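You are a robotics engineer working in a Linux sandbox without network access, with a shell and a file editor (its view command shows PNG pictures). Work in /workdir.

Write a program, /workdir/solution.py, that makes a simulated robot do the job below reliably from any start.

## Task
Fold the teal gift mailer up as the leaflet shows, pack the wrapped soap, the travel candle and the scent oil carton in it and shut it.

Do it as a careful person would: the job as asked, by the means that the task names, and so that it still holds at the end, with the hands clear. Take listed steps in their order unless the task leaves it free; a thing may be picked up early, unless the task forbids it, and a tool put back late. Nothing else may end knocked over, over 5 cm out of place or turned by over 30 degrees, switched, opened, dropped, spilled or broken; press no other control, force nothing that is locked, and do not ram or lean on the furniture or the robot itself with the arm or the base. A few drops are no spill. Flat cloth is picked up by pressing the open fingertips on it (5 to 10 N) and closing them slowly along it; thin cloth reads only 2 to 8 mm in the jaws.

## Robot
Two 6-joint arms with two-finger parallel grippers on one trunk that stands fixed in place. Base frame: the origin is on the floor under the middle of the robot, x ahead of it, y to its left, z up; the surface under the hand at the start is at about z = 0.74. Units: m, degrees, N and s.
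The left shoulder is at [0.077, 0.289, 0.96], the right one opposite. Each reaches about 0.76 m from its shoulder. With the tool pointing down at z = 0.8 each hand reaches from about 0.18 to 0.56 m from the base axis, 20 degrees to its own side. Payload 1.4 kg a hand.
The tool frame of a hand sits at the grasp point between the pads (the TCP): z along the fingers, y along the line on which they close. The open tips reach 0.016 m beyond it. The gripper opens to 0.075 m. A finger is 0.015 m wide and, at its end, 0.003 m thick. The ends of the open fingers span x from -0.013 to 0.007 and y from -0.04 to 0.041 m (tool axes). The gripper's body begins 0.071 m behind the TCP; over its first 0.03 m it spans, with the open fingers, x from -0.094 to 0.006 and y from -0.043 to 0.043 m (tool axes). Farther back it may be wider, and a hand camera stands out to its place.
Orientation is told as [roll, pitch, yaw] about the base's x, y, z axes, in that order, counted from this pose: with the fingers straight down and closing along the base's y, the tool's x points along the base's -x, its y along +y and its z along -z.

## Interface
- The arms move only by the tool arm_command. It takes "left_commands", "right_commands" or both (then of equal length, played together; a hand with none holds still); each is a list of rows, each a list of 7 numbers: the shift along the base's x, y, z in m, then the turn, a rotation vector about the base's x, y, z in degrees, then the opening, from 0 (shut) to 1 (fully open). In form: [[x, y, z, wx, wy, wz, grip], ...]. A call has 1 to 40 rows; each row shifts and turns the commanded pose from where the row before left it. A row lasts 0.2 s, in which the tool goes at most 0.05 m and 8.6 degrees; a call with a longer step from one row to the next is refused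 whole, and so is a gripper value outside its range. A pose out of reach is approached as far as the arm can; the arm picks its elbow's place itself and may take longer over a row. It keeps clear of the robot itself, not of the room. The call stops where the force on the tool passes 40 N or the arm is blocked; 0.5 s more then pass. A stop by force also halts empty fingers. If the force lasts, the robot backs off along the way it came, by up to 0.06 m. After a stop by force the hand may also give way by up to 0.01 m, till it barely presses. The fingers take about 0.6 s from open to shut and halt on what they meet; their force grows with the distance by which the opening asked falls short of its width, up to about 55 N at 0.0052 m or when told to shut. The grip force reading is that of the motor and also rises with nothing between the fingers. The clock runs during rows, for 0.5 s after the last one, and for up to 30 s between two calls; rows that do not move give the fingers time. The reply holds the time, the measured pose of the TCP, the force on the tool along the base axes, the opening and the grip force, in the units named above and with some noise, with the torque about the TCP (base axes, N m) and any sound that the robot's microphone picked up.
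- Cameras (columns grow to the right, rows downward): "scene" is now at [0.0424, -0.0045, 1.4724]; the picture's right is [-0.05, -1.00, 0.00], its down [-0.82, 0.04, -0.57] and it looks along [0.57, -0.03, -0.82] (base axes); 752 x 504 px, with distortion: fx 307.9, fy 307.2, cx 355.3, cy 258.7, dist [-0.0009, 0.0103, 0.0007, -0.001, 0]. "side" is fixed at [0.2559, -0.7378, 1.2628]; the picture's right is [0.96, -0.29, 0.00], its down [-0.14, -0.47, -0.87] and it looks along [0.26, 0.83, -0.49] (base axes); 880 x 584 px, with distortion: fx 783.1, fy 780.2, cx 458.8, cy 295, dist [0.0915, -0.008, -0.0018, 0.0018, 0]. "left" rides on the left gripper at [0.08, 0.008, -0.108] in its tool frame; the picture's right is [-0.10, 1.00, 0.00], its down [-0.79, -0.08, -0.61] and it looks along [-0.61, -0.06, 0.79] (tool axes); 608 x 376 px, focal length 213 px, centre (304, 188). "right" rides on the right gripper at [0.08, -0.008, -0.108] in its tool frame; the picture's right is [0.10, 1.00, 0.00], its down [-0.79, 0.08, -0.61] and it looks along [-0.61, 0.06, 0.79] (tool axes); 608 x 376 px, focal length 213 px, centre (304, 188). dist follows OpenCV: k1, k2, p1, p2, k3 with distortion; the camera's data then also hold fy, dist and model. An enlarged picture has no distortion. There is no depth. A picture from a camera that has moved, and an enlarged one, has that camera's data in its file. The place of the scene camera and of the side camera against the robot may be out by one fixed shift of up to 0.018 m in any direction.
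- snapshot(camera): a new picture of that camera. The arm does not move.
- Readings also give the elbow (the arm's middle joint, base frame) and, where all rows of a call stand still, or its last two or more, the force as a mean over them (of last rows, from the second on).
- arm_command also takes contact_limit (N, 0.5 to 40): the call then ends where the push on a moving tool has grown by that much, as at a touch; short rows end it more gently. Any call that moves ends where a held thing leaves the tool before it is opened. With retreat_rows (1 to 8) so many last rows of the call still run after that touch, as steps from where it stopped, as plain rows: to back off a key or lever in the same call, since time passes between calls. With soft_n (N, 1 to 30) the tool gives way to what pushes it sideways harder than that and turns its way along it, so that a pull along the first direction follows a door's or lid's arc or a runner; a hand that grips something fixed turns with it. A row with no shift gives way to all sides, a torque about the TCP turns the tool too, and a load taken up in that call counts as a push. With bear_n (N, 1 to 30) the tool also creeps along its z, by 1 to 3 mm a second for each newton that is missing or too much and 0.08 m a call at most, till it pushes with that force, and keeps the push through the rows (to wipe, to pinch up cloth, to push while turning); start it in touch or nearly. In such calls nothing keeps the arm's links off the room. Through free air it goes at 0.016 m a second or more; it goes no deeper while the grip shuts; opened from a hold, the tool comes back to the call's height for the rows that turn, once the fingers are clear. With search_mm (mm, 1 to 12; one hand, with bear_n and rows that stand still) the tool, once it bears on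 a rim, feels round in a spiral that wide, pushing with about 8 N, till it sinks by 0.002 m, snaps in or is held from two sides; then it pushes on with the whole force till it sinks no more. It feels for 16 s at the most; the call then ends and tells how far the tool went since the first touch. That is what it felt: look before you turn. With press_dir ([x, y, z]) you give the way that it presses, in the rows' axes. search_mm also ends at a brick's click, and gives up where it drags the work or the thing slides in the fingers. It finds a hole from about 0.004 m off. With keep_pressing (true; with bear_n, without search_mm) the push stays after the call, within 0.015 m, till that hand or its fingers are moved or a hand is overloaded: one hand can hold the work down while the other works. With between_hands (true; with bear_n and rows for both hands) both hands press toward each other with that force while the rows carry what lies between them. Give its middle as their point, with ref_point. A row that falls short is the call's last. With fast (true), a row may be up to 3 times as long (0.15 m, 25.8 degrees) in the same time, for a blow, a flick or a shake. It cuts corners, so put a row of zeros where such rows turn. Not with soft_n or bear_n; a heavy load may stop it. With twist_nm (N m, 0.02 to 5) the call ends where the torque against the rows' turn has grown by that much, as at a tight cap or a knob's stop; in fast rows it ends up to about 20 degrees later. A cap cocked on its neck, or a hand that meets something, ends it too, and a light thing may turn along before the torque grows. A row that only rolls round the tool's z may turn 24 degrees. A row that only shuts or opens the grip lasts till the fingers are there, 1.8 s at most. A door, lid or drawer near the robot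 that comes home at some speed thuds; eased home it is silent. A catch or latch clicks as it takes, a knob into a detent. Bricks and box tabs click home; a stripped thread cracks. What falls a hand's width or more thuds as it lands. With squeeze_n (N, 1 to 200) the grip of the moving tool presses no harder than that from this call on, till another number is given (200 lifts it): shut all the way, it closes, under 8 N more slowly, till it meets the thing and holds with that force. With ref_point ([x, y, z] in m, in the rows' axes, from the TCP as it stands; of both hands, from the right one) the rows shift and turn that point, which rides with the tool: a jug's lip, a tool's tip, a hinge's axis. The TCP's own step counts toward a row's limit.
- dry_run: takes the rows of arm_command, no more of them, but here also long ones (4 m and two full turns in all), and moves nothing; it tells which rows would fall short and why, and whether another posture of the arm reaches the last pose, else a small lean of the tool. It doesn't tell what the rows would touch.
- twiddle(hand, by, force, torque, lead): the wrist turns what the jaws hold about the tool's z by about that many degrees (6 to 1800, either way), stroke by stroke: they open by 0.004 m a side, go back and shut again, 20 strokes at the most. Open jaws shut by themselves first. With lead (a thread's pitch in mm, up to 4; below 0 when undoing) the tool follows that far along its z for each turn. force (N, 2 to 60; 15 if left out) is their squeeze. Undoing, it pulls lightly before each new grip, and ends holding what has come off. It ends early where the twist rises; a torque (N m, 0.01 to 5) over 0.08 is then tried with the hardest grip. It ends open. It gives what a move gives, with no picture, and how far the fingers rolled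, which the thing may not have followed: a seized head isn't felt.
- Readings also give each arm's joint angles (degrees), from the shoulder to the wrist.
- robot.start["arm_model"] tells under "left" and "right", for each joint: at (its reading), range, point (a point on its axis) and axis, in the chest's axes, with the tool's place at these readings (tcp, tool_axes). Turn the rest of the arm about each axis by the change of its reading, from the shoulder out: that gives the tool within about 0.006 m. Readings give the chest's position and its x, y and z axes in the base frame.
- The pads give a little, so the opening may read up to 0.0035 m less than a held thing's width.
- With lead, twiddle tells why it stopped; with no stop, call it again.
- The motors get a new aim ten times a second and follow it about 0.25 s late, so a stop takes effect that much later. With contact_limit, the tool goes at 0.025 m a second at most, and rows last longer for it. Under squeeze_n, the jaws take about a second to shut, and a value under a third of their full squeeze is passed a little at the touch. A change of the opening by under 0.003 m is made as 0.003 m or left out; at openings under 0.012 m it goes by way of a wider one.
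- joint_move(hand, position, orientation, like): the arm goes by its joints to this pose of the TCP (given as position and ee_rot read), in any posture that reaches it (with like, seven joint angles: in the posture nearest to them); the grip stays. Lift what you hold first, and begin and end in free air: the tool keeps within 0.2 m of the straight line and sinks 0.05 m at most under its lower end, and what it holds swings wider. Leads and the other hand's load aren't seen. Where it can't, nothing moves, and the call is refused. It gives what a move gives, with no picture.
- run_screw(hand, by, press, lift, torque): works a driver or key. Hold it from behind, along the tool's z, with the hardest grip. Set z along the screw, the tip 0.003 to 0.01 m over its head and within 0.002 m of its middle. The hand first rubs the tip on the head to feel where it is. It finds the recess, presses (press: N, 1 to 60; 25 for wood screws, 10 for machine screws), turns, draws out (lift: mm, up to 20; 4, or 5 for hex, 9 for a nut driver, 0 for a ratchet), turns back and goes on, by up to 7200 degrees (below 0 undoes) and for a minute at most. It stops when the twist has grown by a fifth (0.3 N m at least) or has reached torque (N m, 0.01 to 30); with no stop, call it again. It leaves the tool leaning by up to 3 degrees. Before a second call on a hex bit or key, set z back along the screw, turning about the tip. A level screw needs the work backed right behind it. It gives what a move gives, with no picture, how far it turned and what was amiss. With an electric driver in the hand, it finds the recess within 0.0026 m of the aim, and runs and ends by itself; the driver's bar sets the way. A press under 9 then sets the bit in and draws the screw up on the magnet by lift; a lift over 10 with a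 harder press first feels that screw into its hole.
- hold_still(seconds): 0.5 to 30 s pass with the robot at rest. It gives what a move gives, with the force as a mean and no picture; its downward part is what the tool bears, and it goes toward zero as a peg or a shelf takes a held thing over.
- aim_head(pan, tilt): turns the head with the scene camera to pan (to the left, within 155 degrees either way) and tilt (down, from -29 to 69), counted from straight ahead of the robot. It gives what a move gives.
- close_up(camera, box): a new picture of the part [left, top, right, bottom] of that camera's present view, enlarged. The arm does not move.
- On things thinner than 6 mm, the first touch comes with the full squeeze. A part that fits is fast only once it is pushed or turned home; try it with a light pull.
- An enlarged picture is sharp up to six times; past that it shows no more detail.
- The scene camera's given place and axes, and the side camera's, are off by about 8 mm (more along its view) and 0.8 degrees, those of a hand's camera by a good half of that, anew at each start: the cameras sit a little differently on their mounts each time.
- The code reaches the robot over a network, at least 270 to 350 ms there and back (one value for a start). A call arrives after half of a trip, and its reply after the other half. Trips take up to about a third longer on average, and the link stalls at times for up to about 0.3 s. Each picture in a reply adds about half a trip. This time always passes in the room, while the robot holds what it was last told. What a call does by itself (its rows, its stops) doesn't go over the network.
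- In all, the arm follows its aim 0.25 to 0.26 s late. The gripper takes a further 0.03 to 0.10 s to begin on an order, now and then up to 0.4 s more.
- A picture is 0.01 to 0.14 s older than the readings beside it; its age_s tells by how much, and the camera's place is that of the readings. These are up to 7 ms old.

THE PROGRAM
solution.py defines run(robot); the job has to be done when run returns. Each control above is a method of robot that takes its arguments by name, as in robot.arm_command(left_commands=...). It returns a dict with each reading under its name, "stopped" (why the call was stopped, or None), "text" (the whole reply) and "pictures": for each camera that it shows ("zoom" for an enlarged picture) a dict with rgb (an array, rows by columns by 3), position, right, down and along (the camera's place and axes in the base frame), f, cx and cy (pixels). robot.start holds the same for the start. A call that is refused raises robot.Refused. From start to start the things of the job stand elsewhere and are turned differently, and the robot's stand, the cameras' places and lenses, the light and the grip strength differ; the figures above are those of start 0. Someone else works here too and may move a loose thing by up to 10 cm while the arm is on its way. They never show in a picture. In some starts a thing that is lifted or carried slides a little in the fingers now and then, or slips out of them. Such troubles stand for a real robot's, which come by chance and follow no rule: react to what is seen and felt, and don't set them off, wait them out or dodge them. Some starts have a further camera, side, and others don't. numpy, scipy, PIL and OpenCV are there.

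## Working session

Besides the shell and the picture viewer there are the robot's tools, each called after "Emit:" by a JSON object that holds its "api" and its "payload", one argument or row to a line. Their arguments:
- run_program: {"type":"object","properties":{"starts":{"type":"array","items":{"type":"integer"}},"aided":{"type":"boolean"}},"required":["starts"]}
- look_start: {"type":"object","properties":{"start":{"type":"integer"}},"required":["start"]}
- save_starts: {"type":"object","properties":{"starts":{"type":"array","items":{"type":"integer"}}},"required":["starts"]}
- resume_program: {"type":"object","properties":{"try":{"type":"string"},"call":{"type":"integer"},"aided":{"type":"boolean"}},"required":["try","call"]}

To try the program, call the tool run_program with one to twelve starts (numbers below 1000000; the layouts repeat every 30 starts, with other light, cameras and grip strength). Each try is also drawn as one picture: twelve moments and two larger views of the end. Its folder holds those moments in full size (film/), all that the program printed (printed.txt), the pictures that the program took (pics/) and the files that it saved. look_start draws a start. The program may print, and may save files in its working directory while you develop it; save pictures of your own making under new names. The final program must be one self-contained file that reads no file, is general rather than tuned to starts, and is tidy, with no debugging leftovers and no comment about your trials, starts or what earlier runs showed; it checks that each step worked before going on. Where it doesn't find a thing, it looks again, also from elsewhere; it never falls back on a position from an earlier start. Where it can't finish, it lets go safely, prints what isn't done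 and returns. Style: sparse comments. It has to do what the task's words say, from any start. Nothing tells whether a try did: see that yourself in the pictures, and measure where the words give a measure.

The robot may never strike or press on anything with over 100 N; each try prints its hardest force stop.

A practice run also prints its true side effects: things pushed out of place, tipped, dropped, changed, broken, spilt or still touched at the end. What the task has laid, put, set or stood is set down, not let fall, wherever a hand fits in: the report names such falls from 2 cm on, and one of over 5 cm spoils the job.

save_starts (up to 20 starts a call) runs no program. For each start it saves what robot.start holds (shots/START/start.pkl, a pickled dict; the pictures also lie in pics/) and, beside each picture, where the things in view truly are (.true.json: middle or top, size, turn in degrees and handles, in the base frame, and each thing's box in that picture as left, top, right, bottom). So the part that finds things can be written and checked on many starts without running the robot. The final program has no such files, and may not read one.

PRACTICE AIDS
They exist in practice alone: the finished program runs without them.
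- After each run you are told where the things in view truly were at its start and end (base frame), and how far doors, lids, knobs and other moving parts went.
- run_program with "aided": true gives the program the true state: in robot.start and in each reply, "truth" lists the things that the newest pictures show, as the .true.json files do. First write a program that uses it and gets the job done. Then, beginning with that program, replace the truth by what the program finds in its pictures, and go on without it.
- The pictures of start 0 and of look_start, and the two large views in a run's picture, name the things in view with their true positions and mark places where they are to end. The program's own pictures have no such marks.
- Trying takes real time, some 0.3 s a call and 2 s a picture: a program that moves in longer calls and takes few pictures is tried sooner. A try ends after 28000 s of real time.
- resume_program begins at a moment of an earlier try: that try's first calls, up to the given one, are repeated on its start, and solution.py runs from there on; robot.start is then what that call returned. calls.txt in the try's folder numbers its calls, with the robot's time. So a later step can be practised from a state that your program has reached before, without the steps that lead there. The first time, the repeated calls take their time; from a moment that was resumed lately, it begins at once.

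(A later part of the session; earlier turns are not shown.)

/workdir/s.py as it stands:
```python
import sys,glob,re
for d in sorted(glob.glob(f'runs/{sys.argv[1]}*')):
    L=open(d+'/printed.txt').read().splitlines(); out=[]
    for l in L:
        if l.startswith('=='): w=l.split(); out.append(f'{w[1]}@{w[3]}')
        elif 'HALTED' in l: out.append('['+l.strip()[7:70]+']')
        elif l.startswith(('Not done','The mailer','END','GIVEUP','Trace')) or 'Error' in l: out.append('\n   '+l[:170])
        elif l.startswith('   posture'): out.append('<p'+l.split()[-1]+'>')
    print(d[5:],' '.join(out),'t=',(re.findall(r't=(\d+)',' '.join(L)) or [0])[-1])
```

```bash
cd /workdir && cp -r src src_ctx17 && python3 s.py 099 2>&1 | tail -60
```

```text
099_start180 pry_side1@33 pry_side-1@41 pry_front1@49 pry_front2@57 raise_back1@65 fold_front1@80 fold_back1@99 fold_ears-1@117 square_walls1@136 roll_side-1@149 slide1@192 fold_ears1@201 roll_side1@223 packtravelca1@269 packscentoil1@286 packwrappeds1@303 fold_tuck1@320 fold_wing-1@338 fold_wing1@372 crease_lid1@396 tuck_in1@424 
   The mailer is folded, packed and shut. end@464 
   END front=89 back=91 lid=91 tuck=88 Lfrea=90 Lbaea=90 Lou=90 Lto=92 Lin=88 Lwi=93 Rfrea=90 Rbaea=90 Rou=90 Rto=84 Rin=96 Rwi=94 t= 89
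099_start181 slide1@33 pry_side1@42 pry_side-1@50 pry_front1@58 pry_front2@66 raise_back1@74 fold_front1@89 fold_back1@108 fold_ears-1@126 square_walls1@145 roll_side-1@158 fold_ears1@201 fold_ears2@223 slide1@237 roll_side1@246 packtravelca1@293 packwrappeds1@310 packscentoil1@327 fold_tuck1@344 fold_wing-1@362 fold_wing1@392 crease_lid1@425 tuck_in1@451 
   The mailer is folded, packed and shut. end@496 
   END front=89 back=91 lid=91 tuck=88 Lfrea=90 Lbaea=90 Lou=90 Lto=92 Lin=87 Lwi=96 Rfrea=90 Rbaea=90 Rou=90 Rto=90 Rin=90 Rwi=94 t= 89
099_start183 slide1@33 pry_side1@42 pry_side-1@50 pry_front1@58 pry_front2@66 pry_front3@74 raise_back1@82 fold_front1@97 fold_back1@116 fold_ears-1@135 square_walls1@154 roll_side-1@167 slide1@206 fold_ears1@215 fold_ears2@237 roll_side1@251 packtravelca1@297 packwrappeds1@314 packscentoil1@331 fold_tuck1@348 fold_wing-1@367 fold_wing1@399 crease_lid1@429 tuck_in1@456 
   The mailer is folded, packed and shut. end@497 
   END front=89 back=91 lid=91 tuck=88 Lfrea=90 Lbaea=90 Lou=90 Lto=93 Lin=87 Lwi=93 Rfrea=90 Rbaea=90 Rou=90 Rto=84 Rin=95 Rwi=94 t= 89
099_start187 slide1@33 pry_side1@42 pry_side-1@50 pry_front1@58 pry_front2@66 raise_back1@74 fold_front1@89 fold_back1@108 fold_ears-1@126 square_walls1@145 roll_side-1@158 fold_ears1@199 fold_ears2@221 roll_side1@235 packtravelca1@279 packscentoil1@296 packwrappeds1@313 <p0.4> packwrappeds2@319 fold_tuck1@336 fold_wing-1@353 fold_wing1@383 crease_lid1@413 tuck_in1@438 
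   The mailer is folded, packed and shut. end@479 
   END front=89 back=91 lid=91 tuck=88 Lfrea=90 Lbaea=90 Lou=90 Lto=93 Lin=86 Lwi=92 Rfrea=90 Rbaea=90 Rou=90 Rto=92 Rin=87 Rwi=93 t= 89
099_start189 slide1@33 slide2@42 pry_side1@51 pry_side-1@59 pry_front1@67 pry_front2@75 raise_back1@83 fold_front1@98 fold_back1@117 fold_ears-1@135 square_walls1@154 roll_side-1@167 slide1@207 fold_ears1@216 roll_side1@238 packtravelca1@283 packwrappeds1@300 [the wrapped soap has moved] packwrappeds2@311 packscentoil1@327 fold_tuck1@344 fold_wing-1@361 fold_wing1@393 crease_lid1@423 tuck_in1@451 
   The mailer is folded, packed and shut. end@491 
   END front=89 back=91 lid=91 tuck=88 Lfrea=90 Lbaea=90 Lou=90 Lto=92 Lin=87 Lwi=93 Rfrea=90 Rbaea=90 Rou=90 Rto=94 Rin=86 Rwi=95 t= 89
099_start190 slide1@33 slide2@42 slide3@51 pry_side1@60 pry_side-1@68 pry_front1@76 pry_front2@84 raise_back1@92 fold_front1@107 fold_back1@126 fold_ears-1@144 square_walls1@163 roll_side-1@176 [the side wall is not in the jaws] seat_side-1@202 slide1@231 fold_ears1@240 fold_ears2@262 roll_side1@276 packtravelca1@322 packscentoil1@339 packwrappeds1@356 fold_tuck1@373 fold_wing-1@390 fold_wing1@422 crease_lid1@450 tuck_in1@477 
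   The mailer is folded, packed and shut. end@512 
   END front=89 back=91 lid=91 tuck=88 Lfrea=90 Lbaea=90 Lou=90 Lto=93 Lin=86 Lwi=93 Rfrea=90 Rbaea=90 Rou=90 Rto=94 Rin=86 Rwi=93 t= 89
099_start191 slide1@33 pry_side1@42 pry_side-1@50 pry_front1@58 pry_front2@66 raise_back1@74 fold_front1@89 fold_back1@108 fold_ears-1@127 square_walls1@146 fold_ears-2@159 square_walls2@170 roll_side-1@183 slide1@222 fold_ears1@231 fold_ears2@253 roll_side1@267 packtravelca1@312 packscentoil1@329 packwrappeds1@346 fold_tuck1@363 fold_wing-1@382 [the wing does not go round] fold_wing-2@408 fold_wing1@430 crease_lid1@464 tuck_in1@490 
   The mailer is folded, packed and shut. end@534 
   END front=89 back=91 lid=91 tuck=88 Lfrea=90 Lbaea=90 Lou=90 Lto=92 Lin=87 Lwi=96 Rfrea=90 Rbaea=90 Rou=90 Rto=88 Rin=92 Rwi=92 t= 89
099_start193 slide1@33 pry_side1@42 pry_side-1@50 pry_front1@58 pry_front2@66 raise_back1@74 fold_front1@89 fold_back1@108 fold_ears-1@126 square_walls1@145 roll_side-1@158 slide1@199 fold_ears1@208 fold_ears2@230 roll_side1@244 [the side wall is not in the jaws] seat_side1@275 packtravelca1@303 packscentoil1@320 packwrappeds1@337 <p-3.0> <p-13.8> <p-4.8> <p-0.4> packwrappeds2@343 fold_tuck1@360 fold_wing-1@377 fold_wing1@408 crease_lid1@442 tuck_in1@469 
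   The mailer is folded, packed and shut. end@512 
   END front=89 back=91 lid=92 tuck=88 Lfrea=90 Lbaea=90 Lou=90 Lto=92 Lin=87 Lwi=97 Rfrea=90 Rbaea=90 Rou=90 Rto=94 Rin=86 Rwi=92 t= 89
099_start195 slide1@33 slide2@42 pry_side1@51 pry_side-1@59 pry_front1@67 pry_front2@75 raise_back1@83 fold_front1@98 fold_back1@117 fold_ears-1@135 square_walls1@154 roll_side-1@167 slide1@205 fold_ears1@214 fold_ears2@236 roll_side1@250 [the side wall is not in the jaws] roll_side2@283 packtravelca1@316 packwrappeds1@333 packscentoil1@350 <p-11.0> <p-20.3> <p-12.8> <p-8.6> <p-4.5> <p-0.4> packscentoil2@356 fold_tuck1@373 fold_wing-1@391 fold_wing1@424 crease_lid1@454 tuck_in1@483 
   The mailer is folded, packed and shut. end@521 
   END front=89 back=91 lid=91 tuck=88 Lfrea=90 Lbaea=90 Lou=90 Lto=94 Lin=86 Lwi=93 Rfrea=90 Rbaea=90 Rou=90 Rto=94 Rin=86 Rwi=98 t= 89
099_start198 slide1@33 pry_side1@42 pry_side-1@50 pry_front1@58 pry_front2@66 raise_back1@74 fold_front1@89 fold_back1@108 fold_ears-1@127 square_walls1@146 roll_side-1@159 fold_ears1@201 fold_ears2@223 roll_side1@237 packtravelca1@280 [the travel candle has moved] packtravelca2@291 packwrappeds1@308 packscentoil1@325 <p-8.7> <p-19.2> <p-10.7> <p-6.3> <p-2.0> packscentoil2@331 fold_tuck1@348 fold_tuck2@365 fold_wing-1@382 fold_wing1@416 crease_lid1@446 tuck_in1@474 
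   The mailer is folded, packed and shut. end@518 
   END front=89 back=91 lid=91 tuck=88 Lfrea=90 Lbaea=90 Lou=90 Lto=91 Lin=88 Lwi=93 Rfrea=90 Rbaea=90 Rou=90 Rto=94 Rin=86 Rwi=98 t= 89
099_start199 slide1@33 pry_side1@42 pry_side-1@50 pry_front1@58 pry_front2@66 raise_back1@74 fold_front1@89 fold_back1@108 fold_ears-1@126 square_walls1@145 roll_side-1@158 slide1@199 fold_ears1@208 fold_ears2@230 roll_side1@244 packtravelca1@288 packscentoil1@305 [the scent oil carton has moved] packscentoil2@316 packwrappeds1@332 fold_tuck1@349 fold_wing-1@367 fold_wing1@400 crease_lid1@432 tuck_in1@456 
   The mailer is folded, packed and shut. end@499 
   END front=89 back=91 lid=91 tuck=88 Lfrea=90 Lbaea=90 Lou=90 Lto=92 Lin=87 Lwi=94 Rfrea=90 Rbaea=90 Rou=90 Rto=92 Rin=88 Rwi=93 t= 89
099_start200 slide1@33 pry_side1@42 pry_side2@50 pry_side-1@58 pry_front1@66 pry_front2@74 raise_back1@82 fold_front1@97 fold_back1@116 fold_ears-1@134 square_walls1@153 roll_side-1@166 slide1@207 fold_ears1@216 fold_ears2@238 roll_side1@252 packtravelca1@294 packscentoil1@311 packwrappeds1@328 [the mailer has moved] slide1@351 packwrappeds2@361 fold_tuck1@378 fold_wing-1@397 fold_wing1@430 crease_lid1@464 tuck_in1@492 
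   The mailer is folded, packed and shut. end@531 
   END front=89 back=91 lid=91 tuck=88 Lfrea=90 Lbaea=90 Lou=90 Lto=93 Lin=86 Lwi=100 Rfrea=90 Rbaea=90 Rou=90 Rto=88 Rin=91 Rwi=95 t= 89
```

```bash
cd /workdir && cat fin.sh && sh fin.sh && python3 lint.py; wc solution.py; sed -n 1,420p solution.py
```

```text
cd /workdir; cat src/?.py | grep -v '# dev$' | sed 's/except Halted as why:$/except Halted:/' | python3 -c "
import sys,re
s=sys.stdin.read(); s=re.sub(r'\n+(# -{20,})',r'\n\n\n\1',s); print(s.rstrip())" > solution.py; python3 -m py_compile solution.py && echo final built; python3 -m pyflakes solution.py 2>/dev/null
final built
  2040  12946 104051 solution.py
"""Fold the gift mailer, pack the three goods and shut it.

Lengths are in mm, angles in degrees, forces in N. The mailer's own frame has its origin on
the table under the middle of the base, X toward the lid and Y to the left.
"""
import copy
import re
from collections import Counter

import cv2
import numpy as np
from scipy.ndimage import map_coordinates
from scipy.optimize import lsq_linear
from scipy.spatial.transform import Rotation

TABLE = 740.0
LEFT, RIGHT = 1, -1
SIDES = (LEFT, RIGHT)
NAME = {LEFT: 'left', RIGHT: 'right'}
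EX, EY, EZ = np.eye(3)
DOWN = np.diag([-1.0, 1.0, -1.0])


class GiveUp(Exception):
    """The job cannot be carried on."""


class Halted(Exception):
    """A step did not go as planned and has to be begun again."""


def vec(*values):
    return np.array(values, float)


def sin(angle):
    return np.sin(np.radians(angle))


def cos(angle):
    return np.cos(np.radians(angle))


def unit(v):
    return np.asarray(v, float) / np.linalg.norm(v)


def wrap(angle, period=360):
    return (angle + period / 2) % period - period / 2


def turn(axis, angle):
    """Rotation matrix about a unit axis."""
    x, y, z = axis
    k = np.array([[0, -z, y], [z, 0, -x], [-y, x, 0]])
    return np.eye(3) + sin(angle) * k + (1 - cos(angle)) * k @ k


def from_rotvec(v):
    return Rotation.from_rotvec(v, degrees=True).as_matrix()


def to_rotvec(rot):
    return Rotation.from_matrix(rot).as_rotvec(degrees=True)


# ---------------------------------------------------------------- arms

JOINTS = [0, 1, 3, 4, 5, 6]
STIFFNESS = np.radians([80e3, 80e3, 80e3, 10e3, 10e3, 10e3])  # N mm per degree
FRICTION = vec(400, 600, 600, 80, 80, 80)  # N mm
GIVE = 0.08  # how much the links yield under load, as a share of what the motors show
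STRAIGHT_ELBOW = 30
TIP = vec(-2.5, 0, 16)  # middle of the fingers' end, in the tool frame
FULL_GAP = 75.0
# Boxes round the gripper's body, the wrist, the camera's stalk and the camera, from the fingertip in tool axes.
BULK = np.array([[(-94, -43, -115), (10, 43, -72)], [(-80, -38, -270), (-4, 38, -115)],
                 [(9, -10, -140), (80, 10, -112)], [(74, -24, -160), (115, 24, -120)]])


class Arm:
    """Kinematics of one arm: as the motors read it, and as it truly stands."""

    def __init__(self, start, side):
        model = start['arm_model'][NAME[side]]
        chest = np.array(start['chest position'])
        self.side = side
        self.zero = np.array(model['at'])[JOINTS]
        self.range = np.array(model['range'])[JOINTS]
        self.limits = np.maximum(self.range.T + [[2], [-2]], vec(-180, -180, STRAIGHT_ELBOW, -180, -180, -180))
        self.points = 1e3 * (np.array(model['point'])[JOINTS] + chest)
        self.axes = [unit(a) for a in np.array(model['axis'])[JOINTS]]
        self.tcp = 1e3 * (np.array(model['tcp']) + chest)
        self.tool = Rotation.from_matrix(np.array(model['tool_axes']).T).as_matrix()
        self.offsets, self.shift = np.zeros(6), np.zeros(3)
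        self.lens_turn, self.lens_shift = np.zeros(3), np.zeros(3)

    def read(self, q):
        """Fingertip, tool axes, Jacobian (per degree) and joint places for these joint angles."""
        rot, move, axes, points = np.eye(3), np.zeros(3), [], []
        for axis, point, angle in zip(self.axes, self.points, q - self.zero):
            axes.append(rot @ axis)
            points.append(rot @ point + move)
            step = turn(axis, angle)
            move = move + rot @ (point - step @ point)
            rot = rot @ step
        axes, points = np.array(axes), np.array(points)
        tip = rot @ (self.tcp + self.tool @ TIP) + move
        jacobian = np.vstack([np.radians(np.cross(axes, tip - points).T), axes.T])
        return tip, rot @ self.tool, jacobian, points

    def true(self, q):
        tip, rot, jacobian, points = self.read(q + self.offsets)
        return tip + self.shift, rot, jacobian, points + self.shift

    def solve(self, model, tip, rot, q, limits=None):
        """Joint angles for a pose. Where they would pass their limits, the hand leans to keep its tip in place."""
        low, high = self.range.T if limits is None else limits
        q = np.clip(q, low, high)
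        for _ in range(30):
            at, axes, jacobian, _ = model(q)
            turns = vec(0.3, 0.15, 0.3)[:, None] * rot.T
            jacobian = np.vstack([jacobian[:3], turns @ jacobian[3:], 0.02 * np.eye(6)])
            error = np.r_[tip - at, turns @ to_rotvec(rot @ axes.T), np.zeros(6)]
            step = np.linalg.lstsq(jacobian, error, rcond=None)[0]
            if (q + step < low).any() or (q + step > high).any():
                step = lsq_linear(jacobian, error, (low - q, high - q), method='bvls').x
            q = q + step * min(1, 25 / (abs(step).max() + 1e-9))
            if abs(step).max() < 0.01:
                break
        return q

    def guess(self, tip):
        out = tip - self.points[0]
        swing = -self.side * np.degrees(np.arctan2(out[1], out[0]))
        return vec(swing, 35, 90, 40, 90, swing)

    def nearest(self, tip, rot):
        return self.read(self.solve(self.read, tip, rot, self.guess(tip), self.limits))[:2]

    def yielding(self, q, way):
        jacobian = self.true(q)[2]
        return (1 + GIVE) * (np.degrees(jacobian[:3].T) @ way.force + jacobian[3:].T @ way.moment) / STIFFNESS

    def aim(self, way):
        """The joint angles at a waypoint, and those to command so that the hand exerts its load there."""
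        q = self.solve(self.true, way.tip, way.rot, self.guess(way.tip), self.limits)
        q = self.solve(self.true, way.tip, way.rot, q, self.limits - self.yielding(q, way))
        return q, np.clip(q + self.yielding(q, way), *self.limits)

    def margin(self, way, obstacles=np.zeros((1, 3))):
        """How comfortably a waypoint is reached, roughly in degrees; negative if it is not."""
        q, told = self.aim(way)
        tip, rot, _, _ = self.true(q)
        miss = np.linalg.norm(np.r_[tip - way.tip, to_rotvec(rot @ way.rot.T)])
        near = ((obstacles - tip) @ rot)[:, None]
        room = np.maximum(BULK[:, 0] - near, near - BULK[:, 1]).max(2).min()
        tip, rot, _, points = self.read(told)
        body = [tip + rot @ p for p in ([105, 0, -140], [-42, 0, -110], [-42, 0, -210])] + [points[3]]
        slab = min(max(p[0] - 140, p[2] - 880) - r for p, r in zip(body, (25, 65, 40, 45)))
        pole = min(np.hypot(*p[:2]) for p in body) - 130
        return min(abs(told - self.limits).min() - miss, slab / 2, pole / 2, room / 1.5)


class Way:
    """A waypoint: true fingertip place, tool axes, finger gap, and the load to exert there."""

    def __init__(self, tip, rot, gap=0.0, force=(0, 0, 0), moment=(0, 0, 0)):
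        self.tip, self.rot, self.gap = np.array(tip, float), rot, gap
        self.force, self.moment = np.array(force, float), np.array(moment, float)

    def but(self, shift=0.0, **changes):
        return Way(**{**vars(self), 'tip': self.tip + shift, **changes})


def difference(start, end):
    """The shift of the TCP and the turn that lead from one pose to another."""
    return np.r_[end[0] - start[0] - (end[1] - start[1]) @ TIP, to_rotvec(end[1] @ start[1].T)]


def between(start, end, share):
    return start[0] + share * (end[0] - start[0]), from_rotvec(share * to_rotvec(end[1] @ start[1].T)) @ start[1]


class Hands:
    """Moves both hands by true poses, and keeps track of what the robot was told."""

    carrying, clicks = False, 0

    def __init__(self, robot):
        self.robot = robot
        self.state = dict(robot.start)
        self.arms = {s: Arm(robot.start, s) for s in SIDES}
        self.told = {s: self.reading(s) for s in SIDES}
        self.gaps = {s: self.gap(s) for s in SIDES}
        self.trims = {s: 1 for s in SIDES}
        self.goals = {}

    def note(self, reply):
        self.state.update(reply)
        self.clicks += str(reply.get('heard')).count('click')
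        return reply

    def reading(self, side):
        rot = Rotation.from_euler('xyz', self.state[NAME[side] + '_ee_rot'], degrees=True).as_matrix() @ DOWN
        return 1e3 * np.array(self.state[NAME[side] + '_position']) + rot @ TIP, rot

    def gap(self, side):
        return min(FULL_GAP, 1e3 * self.state[NAME[side] + '_finger_gap'])

    def joints(self, side):
        arm = self.arms[side]
        return arm.solve(arm.read, *self.reading(side), np.array(self.state[NAME[side] + '_joint angles'])[JOINTS])

    def lag(self, side):
        arm, q = self.arms[side], self.joints(side)
        return q, arm.solve(arm.read, *self.told[side], q) - q

    def pose(self, side):
        q, lag = self.lag(side)
        return self.arms[side].true(q - GIVE * lag)[:2]

    def tip(self, side):
        return self.pose(side)[0]

    def force(self, side):
        """What the fingertip exerts, from how far the soft joints lag behind their aim."""
        q, lag = self.lag(side)
        lever = np.degrees(self.arms[side].true(q)[2][:3].T)
        return np.linalg.lstsq(lever / FRICTION[:, None], STIFFNESS * lag / FRICTION, rcond=None)[0]

    def rows(self, paths, step):
        """The commanded poses and gaps, row by row, each with the number of its waypoint."""
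        def longest(pairs, step, angle):
            steps = np.array([difference(a, b) for a, b in pairs]).reshape(-1, 2, 3)
            return (np.linalg.norm(steps, axis=2) / [step, angle]).max()

        rows, poses = [], dict(self.told)
        for leg in range(max(map(len, paths.values()))):
            ways = {s: path[min(leg, len(path) - 1)] for s, path in paths.items()}
            ends = {s: self.arms[s].read(self.arms[s].aim(way)[1])[:2] for s, way in ways.items()}
            least = int(longest([(poses[s], ends[s]) for s in paths], step, 8)) + 1
            for count in range(least, 4 * least + 4):
                lines = {s: [poses[s]] + [self.arms[s].nearest(*between(poses[s], ends[s], k / count))
                                          for k in range(1, count)] + [ends[s]] for s in paths}
                if longest([pair for line in lines.values() for pair in zip(line, line[1:])], 49, 8.5) < 1:
                    break
            else:
                raise Halted('there is no smooth way')
            rows += [(leg, {s: (lines[s][k + 1], np.clip(ways[s].gap, 0, FULL_GAP)) for s in paths})
                     for k in range(count)]
            poses.update(ends)
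        return rows

    def play(self, rows, **options):
        """One call of the robot. Returns how many rows were done, and why it ended early if it did."""
        sides, commands = list(rows[0][1]), {}
        poses = {s: [self.told[s]] + [row[s][0] for _, row in rows] for s in sides}
        for s in sides:
            commands[NAME[s] + '_commands'] = [
                [*(difference(a, b) / [1e3, 1e3, 1e3, 1, 1, 1]).tolist(), float(row[s][1] / FULL_GAP)]
                for a, b, (_, row) in zip(poses[s], poses[s][1:], rows)]
        idle = {s: self.reading(s) for s in SIDES if s not in sides}
        try:
            reply = self.note(self.robot.arm_command(**commands, **options))
        except self.robot.Refused as why:
            raise Halted(f'refused: {why}')
        short = {s: why for s in sides for key, why in reply.items() if key.startswith(NAME[s] + ' hand out of reach')}
        trouble = reply['stopped'] or ' '.join(short.values())
        numbers = re.findall(r'row (\d+)', trouble)
        done = min([int(n) for n in numbers] + [len(rows)])
        for s in sides:
            self.told[s], self.gaps[s] = rows[done - 1][1][s]
        for s, why in short.items():
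            length = np.linalg.norm(difference(*poses[s][done - 1:done + 1])[:3])
            lack = 1e3 * float((re.findall(r'short by ([\d.]+) m', why) or [0])[0])
            self.told[s], self.trims[s] = between(*poses[s][done - 1:done + 1], max(0, 1 - lack / (length + 0.1))), 0
        for s in SIDES if reply['stopped'] else ():
            self.told[s], self.trims[s] = idle.get(s) or self.reading(s), 0
        return done, trouble

    def move(self, paths, step=35.0, rest=0, patience=3, **options):
        """Play a path (or one waypoint) for each hand named."""
        paths = {s: p if isinstance(p, list) else [p] for s, p in paths.items()}
        bearing = [s for s, goal in self.goals.items() if any(way.force[2] < -10 for way in [goal] + paths.get(s, []))]
        self.goals.update({s: path[-1] for s, path in paths.items()})
        rows = self.rows(paths, step)
        rows += rows[-1:] * rest
        for first in range(0, len(rows), 40):
            done, trouble = self.play(rows[first:first + 40], **options)
            # Card sliding out of the jaws stops a call, and so may the friction in an arm that bears down hard.
            # Any stop takes the load off both hands.
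            strained = [s for s in bearing if re.search(NAME[s] + r' hand\): the force .* at 4[0-5] N', trouble)]
            if patience and (strained or 'left the tool' in trouble and not self.carrying):
                paths = {s: paths.get(s, [])[rows[first + done - 1][0]:] or [goal] for s, goal in self.goals.items()}
                paths.update({s: [way.but(force=0.85 * way.force) for way in paths[s]] for s in strained})
                return self.move(paths, step, rest, patience - 1, **options)
            if trouble:
                raise Halted(trouble)

    def trim(self, side):
        """With the hand at rest in free air, correct the record of what it was told."""
        self.trims[side] += 1
        self.told[side] = between(self.told[side], self.reading(side), max(1 / self.trims[side], 0.1))


# ---------------------------------------------------------------- the mailer

CARD = 2.5
ROLL = {'outer': 90, 'top': 80, 'inner': 100}  # the creases of a finished side wall
MOST = {'front': 108, 'back': 108, 'lid': 92, 'tuck': 90}  # how far creases can stand when left alone


class Panel:
    """A rigid piece of the blank. Its outline is given flat, and it folds up about its crease."""

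    def __init__(self, parent, crease, outward, outline, creased, holes=()):
        self.parent = parent
        self.crease = vec(*crease, CARD / 2)
        self.outward = vec(*outward, 0)
        self.axis = np.cross(self.outward, EZ)
        outline = np.array(outline, float)
        hull = cv2.convexHull(outline.astype('float32'))[:, 0].astype(float)
        sides = np.roll(hull, -1, 0) - hull
        self.normals = sides[:, ::-1] * [1, -1] / np.linalg.norm(sides, axis=1)[:, None]
        self.limits = (self.normals * hull).sum(1)
        self.outline = np.c_[outline, np.full(len(outline), CARD / 2)]
        marks = []
        for loop, sign in [(outline, 1)] + [(np.array(h, float), -1) for h in holes]:
            sign *= np.sign(cv2.contourArea(loop.astype('float32'), True))
            for i, (a, b) in enumerate(zip(loop, np.roll(loop, -1, 0))):
                length = np.linalg.norm(b - a)
                normal = sign * (b - a)[::-1] * [1, -1] / length
                count = int(length / 5) if length > 6 else 0
                cut = loop is not outline or i not in creased
                marks += [[*(a + (b - a) * (k + 0.5) / count), CARD / 2, *normal, 0, cut] for k in range(count)]
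        self.marks = np.array(marks).reshape(-1, 7)
        self.spread = np.vstack([k * self.marks[::2, :3] + (1 - k) * self.outline.mean(0) for k in (1, 0.65, 0.3)])


def both_halves(half):
    return half + [(x, -y) for x, y in half[::-1]]


def make_panels():
    slots = [[(a * 17, b * 84.7), (a * 39.7, b * 84.7), (a * 39.7, b * 89.4), (a * 17, b * 89.4)]
             for a in (1, -1) for b in (1, -1)]
    panels = {
        'base': Panel(None, (0, 0), (1, 0), both_halves([(-54.1, 93.3), (54.1, 93.3)]), range(4), slots),
        'front': Panel('base', (-54.1, 0), (-1, 0), both_halves(
            [(-54.1, 91.1), (-108.7, 91.1), (-108.7, 10.8), (-103.3, 9.4), (-98.6, 3.5)]), (0, 8, 9)),
        'back': Panel('base', (54.1, 0), (1, 0), both_halves([(54.1, 91.1), (109.3, 91.1)]), range(4)),
        'lid': Panel('back', (108.7, 0), (1, 0), both_halves([(107.7, 83), (213.5, 83)]), range(4)),
        'tuck': Panel('lid', (212.3, 0), (1, 0), both_halves(
            [(212.3, 77.6), (239, 77.6), (248, 75.8), (255.3, 71), (260, 63.7), (261.8, 55)]), (11,))}
    ear = [(57.3, 89.8), (57.3, 136.3), (61, 140.2), (91.2, 140.2), (105.3, 115), (107, 89.8)]
    for side in SIDES:
        for name, parent, crease, outline, creased in (
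                ('front ear', 'front', 89.8, [(-x, y) for x, y in ear], (5,)),
                ('back ear', 'back', 89.8, ear, (5,)),
                ('outer', 'base', 93.3, [(55.3, 93.3), (55.3, 149.5), (-55.3, 149.5), (-55.3, 93.3)], (1, 3)),
                ('top', ('outer', side), 148.2, [(51, 147.1), (51, 156.3), (-51, 156.3), (-51, 147.1)], (1, 3)),
                ('inner', ('top', side), 155.1, [
                    (51, 155.1), (48.4, 208.8), (38.5, 208.8), (17.5, 208.8), (-17.5, 208.8), (-38.5, 208.8),
                    (-48.4, 208.8), (-51, 155.1)], (2, 4, 7)),
                ('wing', 'lid', 81.7, [
                    (111.3, 81.7), (112.5, 90), (116, 97), (121.5, 104.5), (130, 112.5), (141.5, 120),
                    (155.3, 128.3), (190.6, 128.3), (206.7, 81.7)], (8,))):
            panels[name, side] = Panel(
                parent, (0, side * crease), (0, side), [(x, side * y) for x, y in outline], creased)
    return panels


PANELS = make_panels()


class Mailer:
    """Where the mailer lies (x, y, heading) and how far each crease is folded."""

    def __init__(self, place, angles=None):
        self.place = np.array(place, float)
        self.angles = dict(angles or {name: 0.0 for name in PANELS})

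    def folded(self, changes):
        return Mailer(self.place, {**self.angles, **changes})

    @property
    def rot(self):
        return turn(EZ, self.place[2])

    def at(self, *point):
        return vec(*self.place[:2], TABLE) + self.rot @ vec(*point)

    def way(self, *direction):
        return self.rot @ vec(*direction)

    def local(self, point):
        return (point - self.at(0, 0, 0)) @ self.rot

    def frames(self):
        """For each panel, the rotation and shift that take its flat outline into the room."""
        frames = {'base': (self.rot, self.at(0, 0, 0))}
        for name, panel in PANELS.items():
            if panel.parent:
                rot, shift = frames[panel.parent]
                fold = turn(panel.axis, self.angles[name])
                frames[name] = rot @ fold, shift + rot @ (panel.crease - fold @ panel.crease)
        return frames

    def corners(self):
        return [PANELS[name].outline @ rot.T + shift for name, (rot, shift) in self.frames().items()]

    def surface(self):
        return np.vstack([PANELS[name].spread @ rot.T + shift for name, (rot, shift) in self.frames().items()])

    def exposed(self):
        """The panels whose edges are not covered by others."""
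        covered = [(ear, s) for s in SIDES if self.stands(s) for ear in ('front ear', 'back ear')]
        return [name for name in PANELS if name not in covered + ['base'] * bool(self.angles['front'] > 60)]
```

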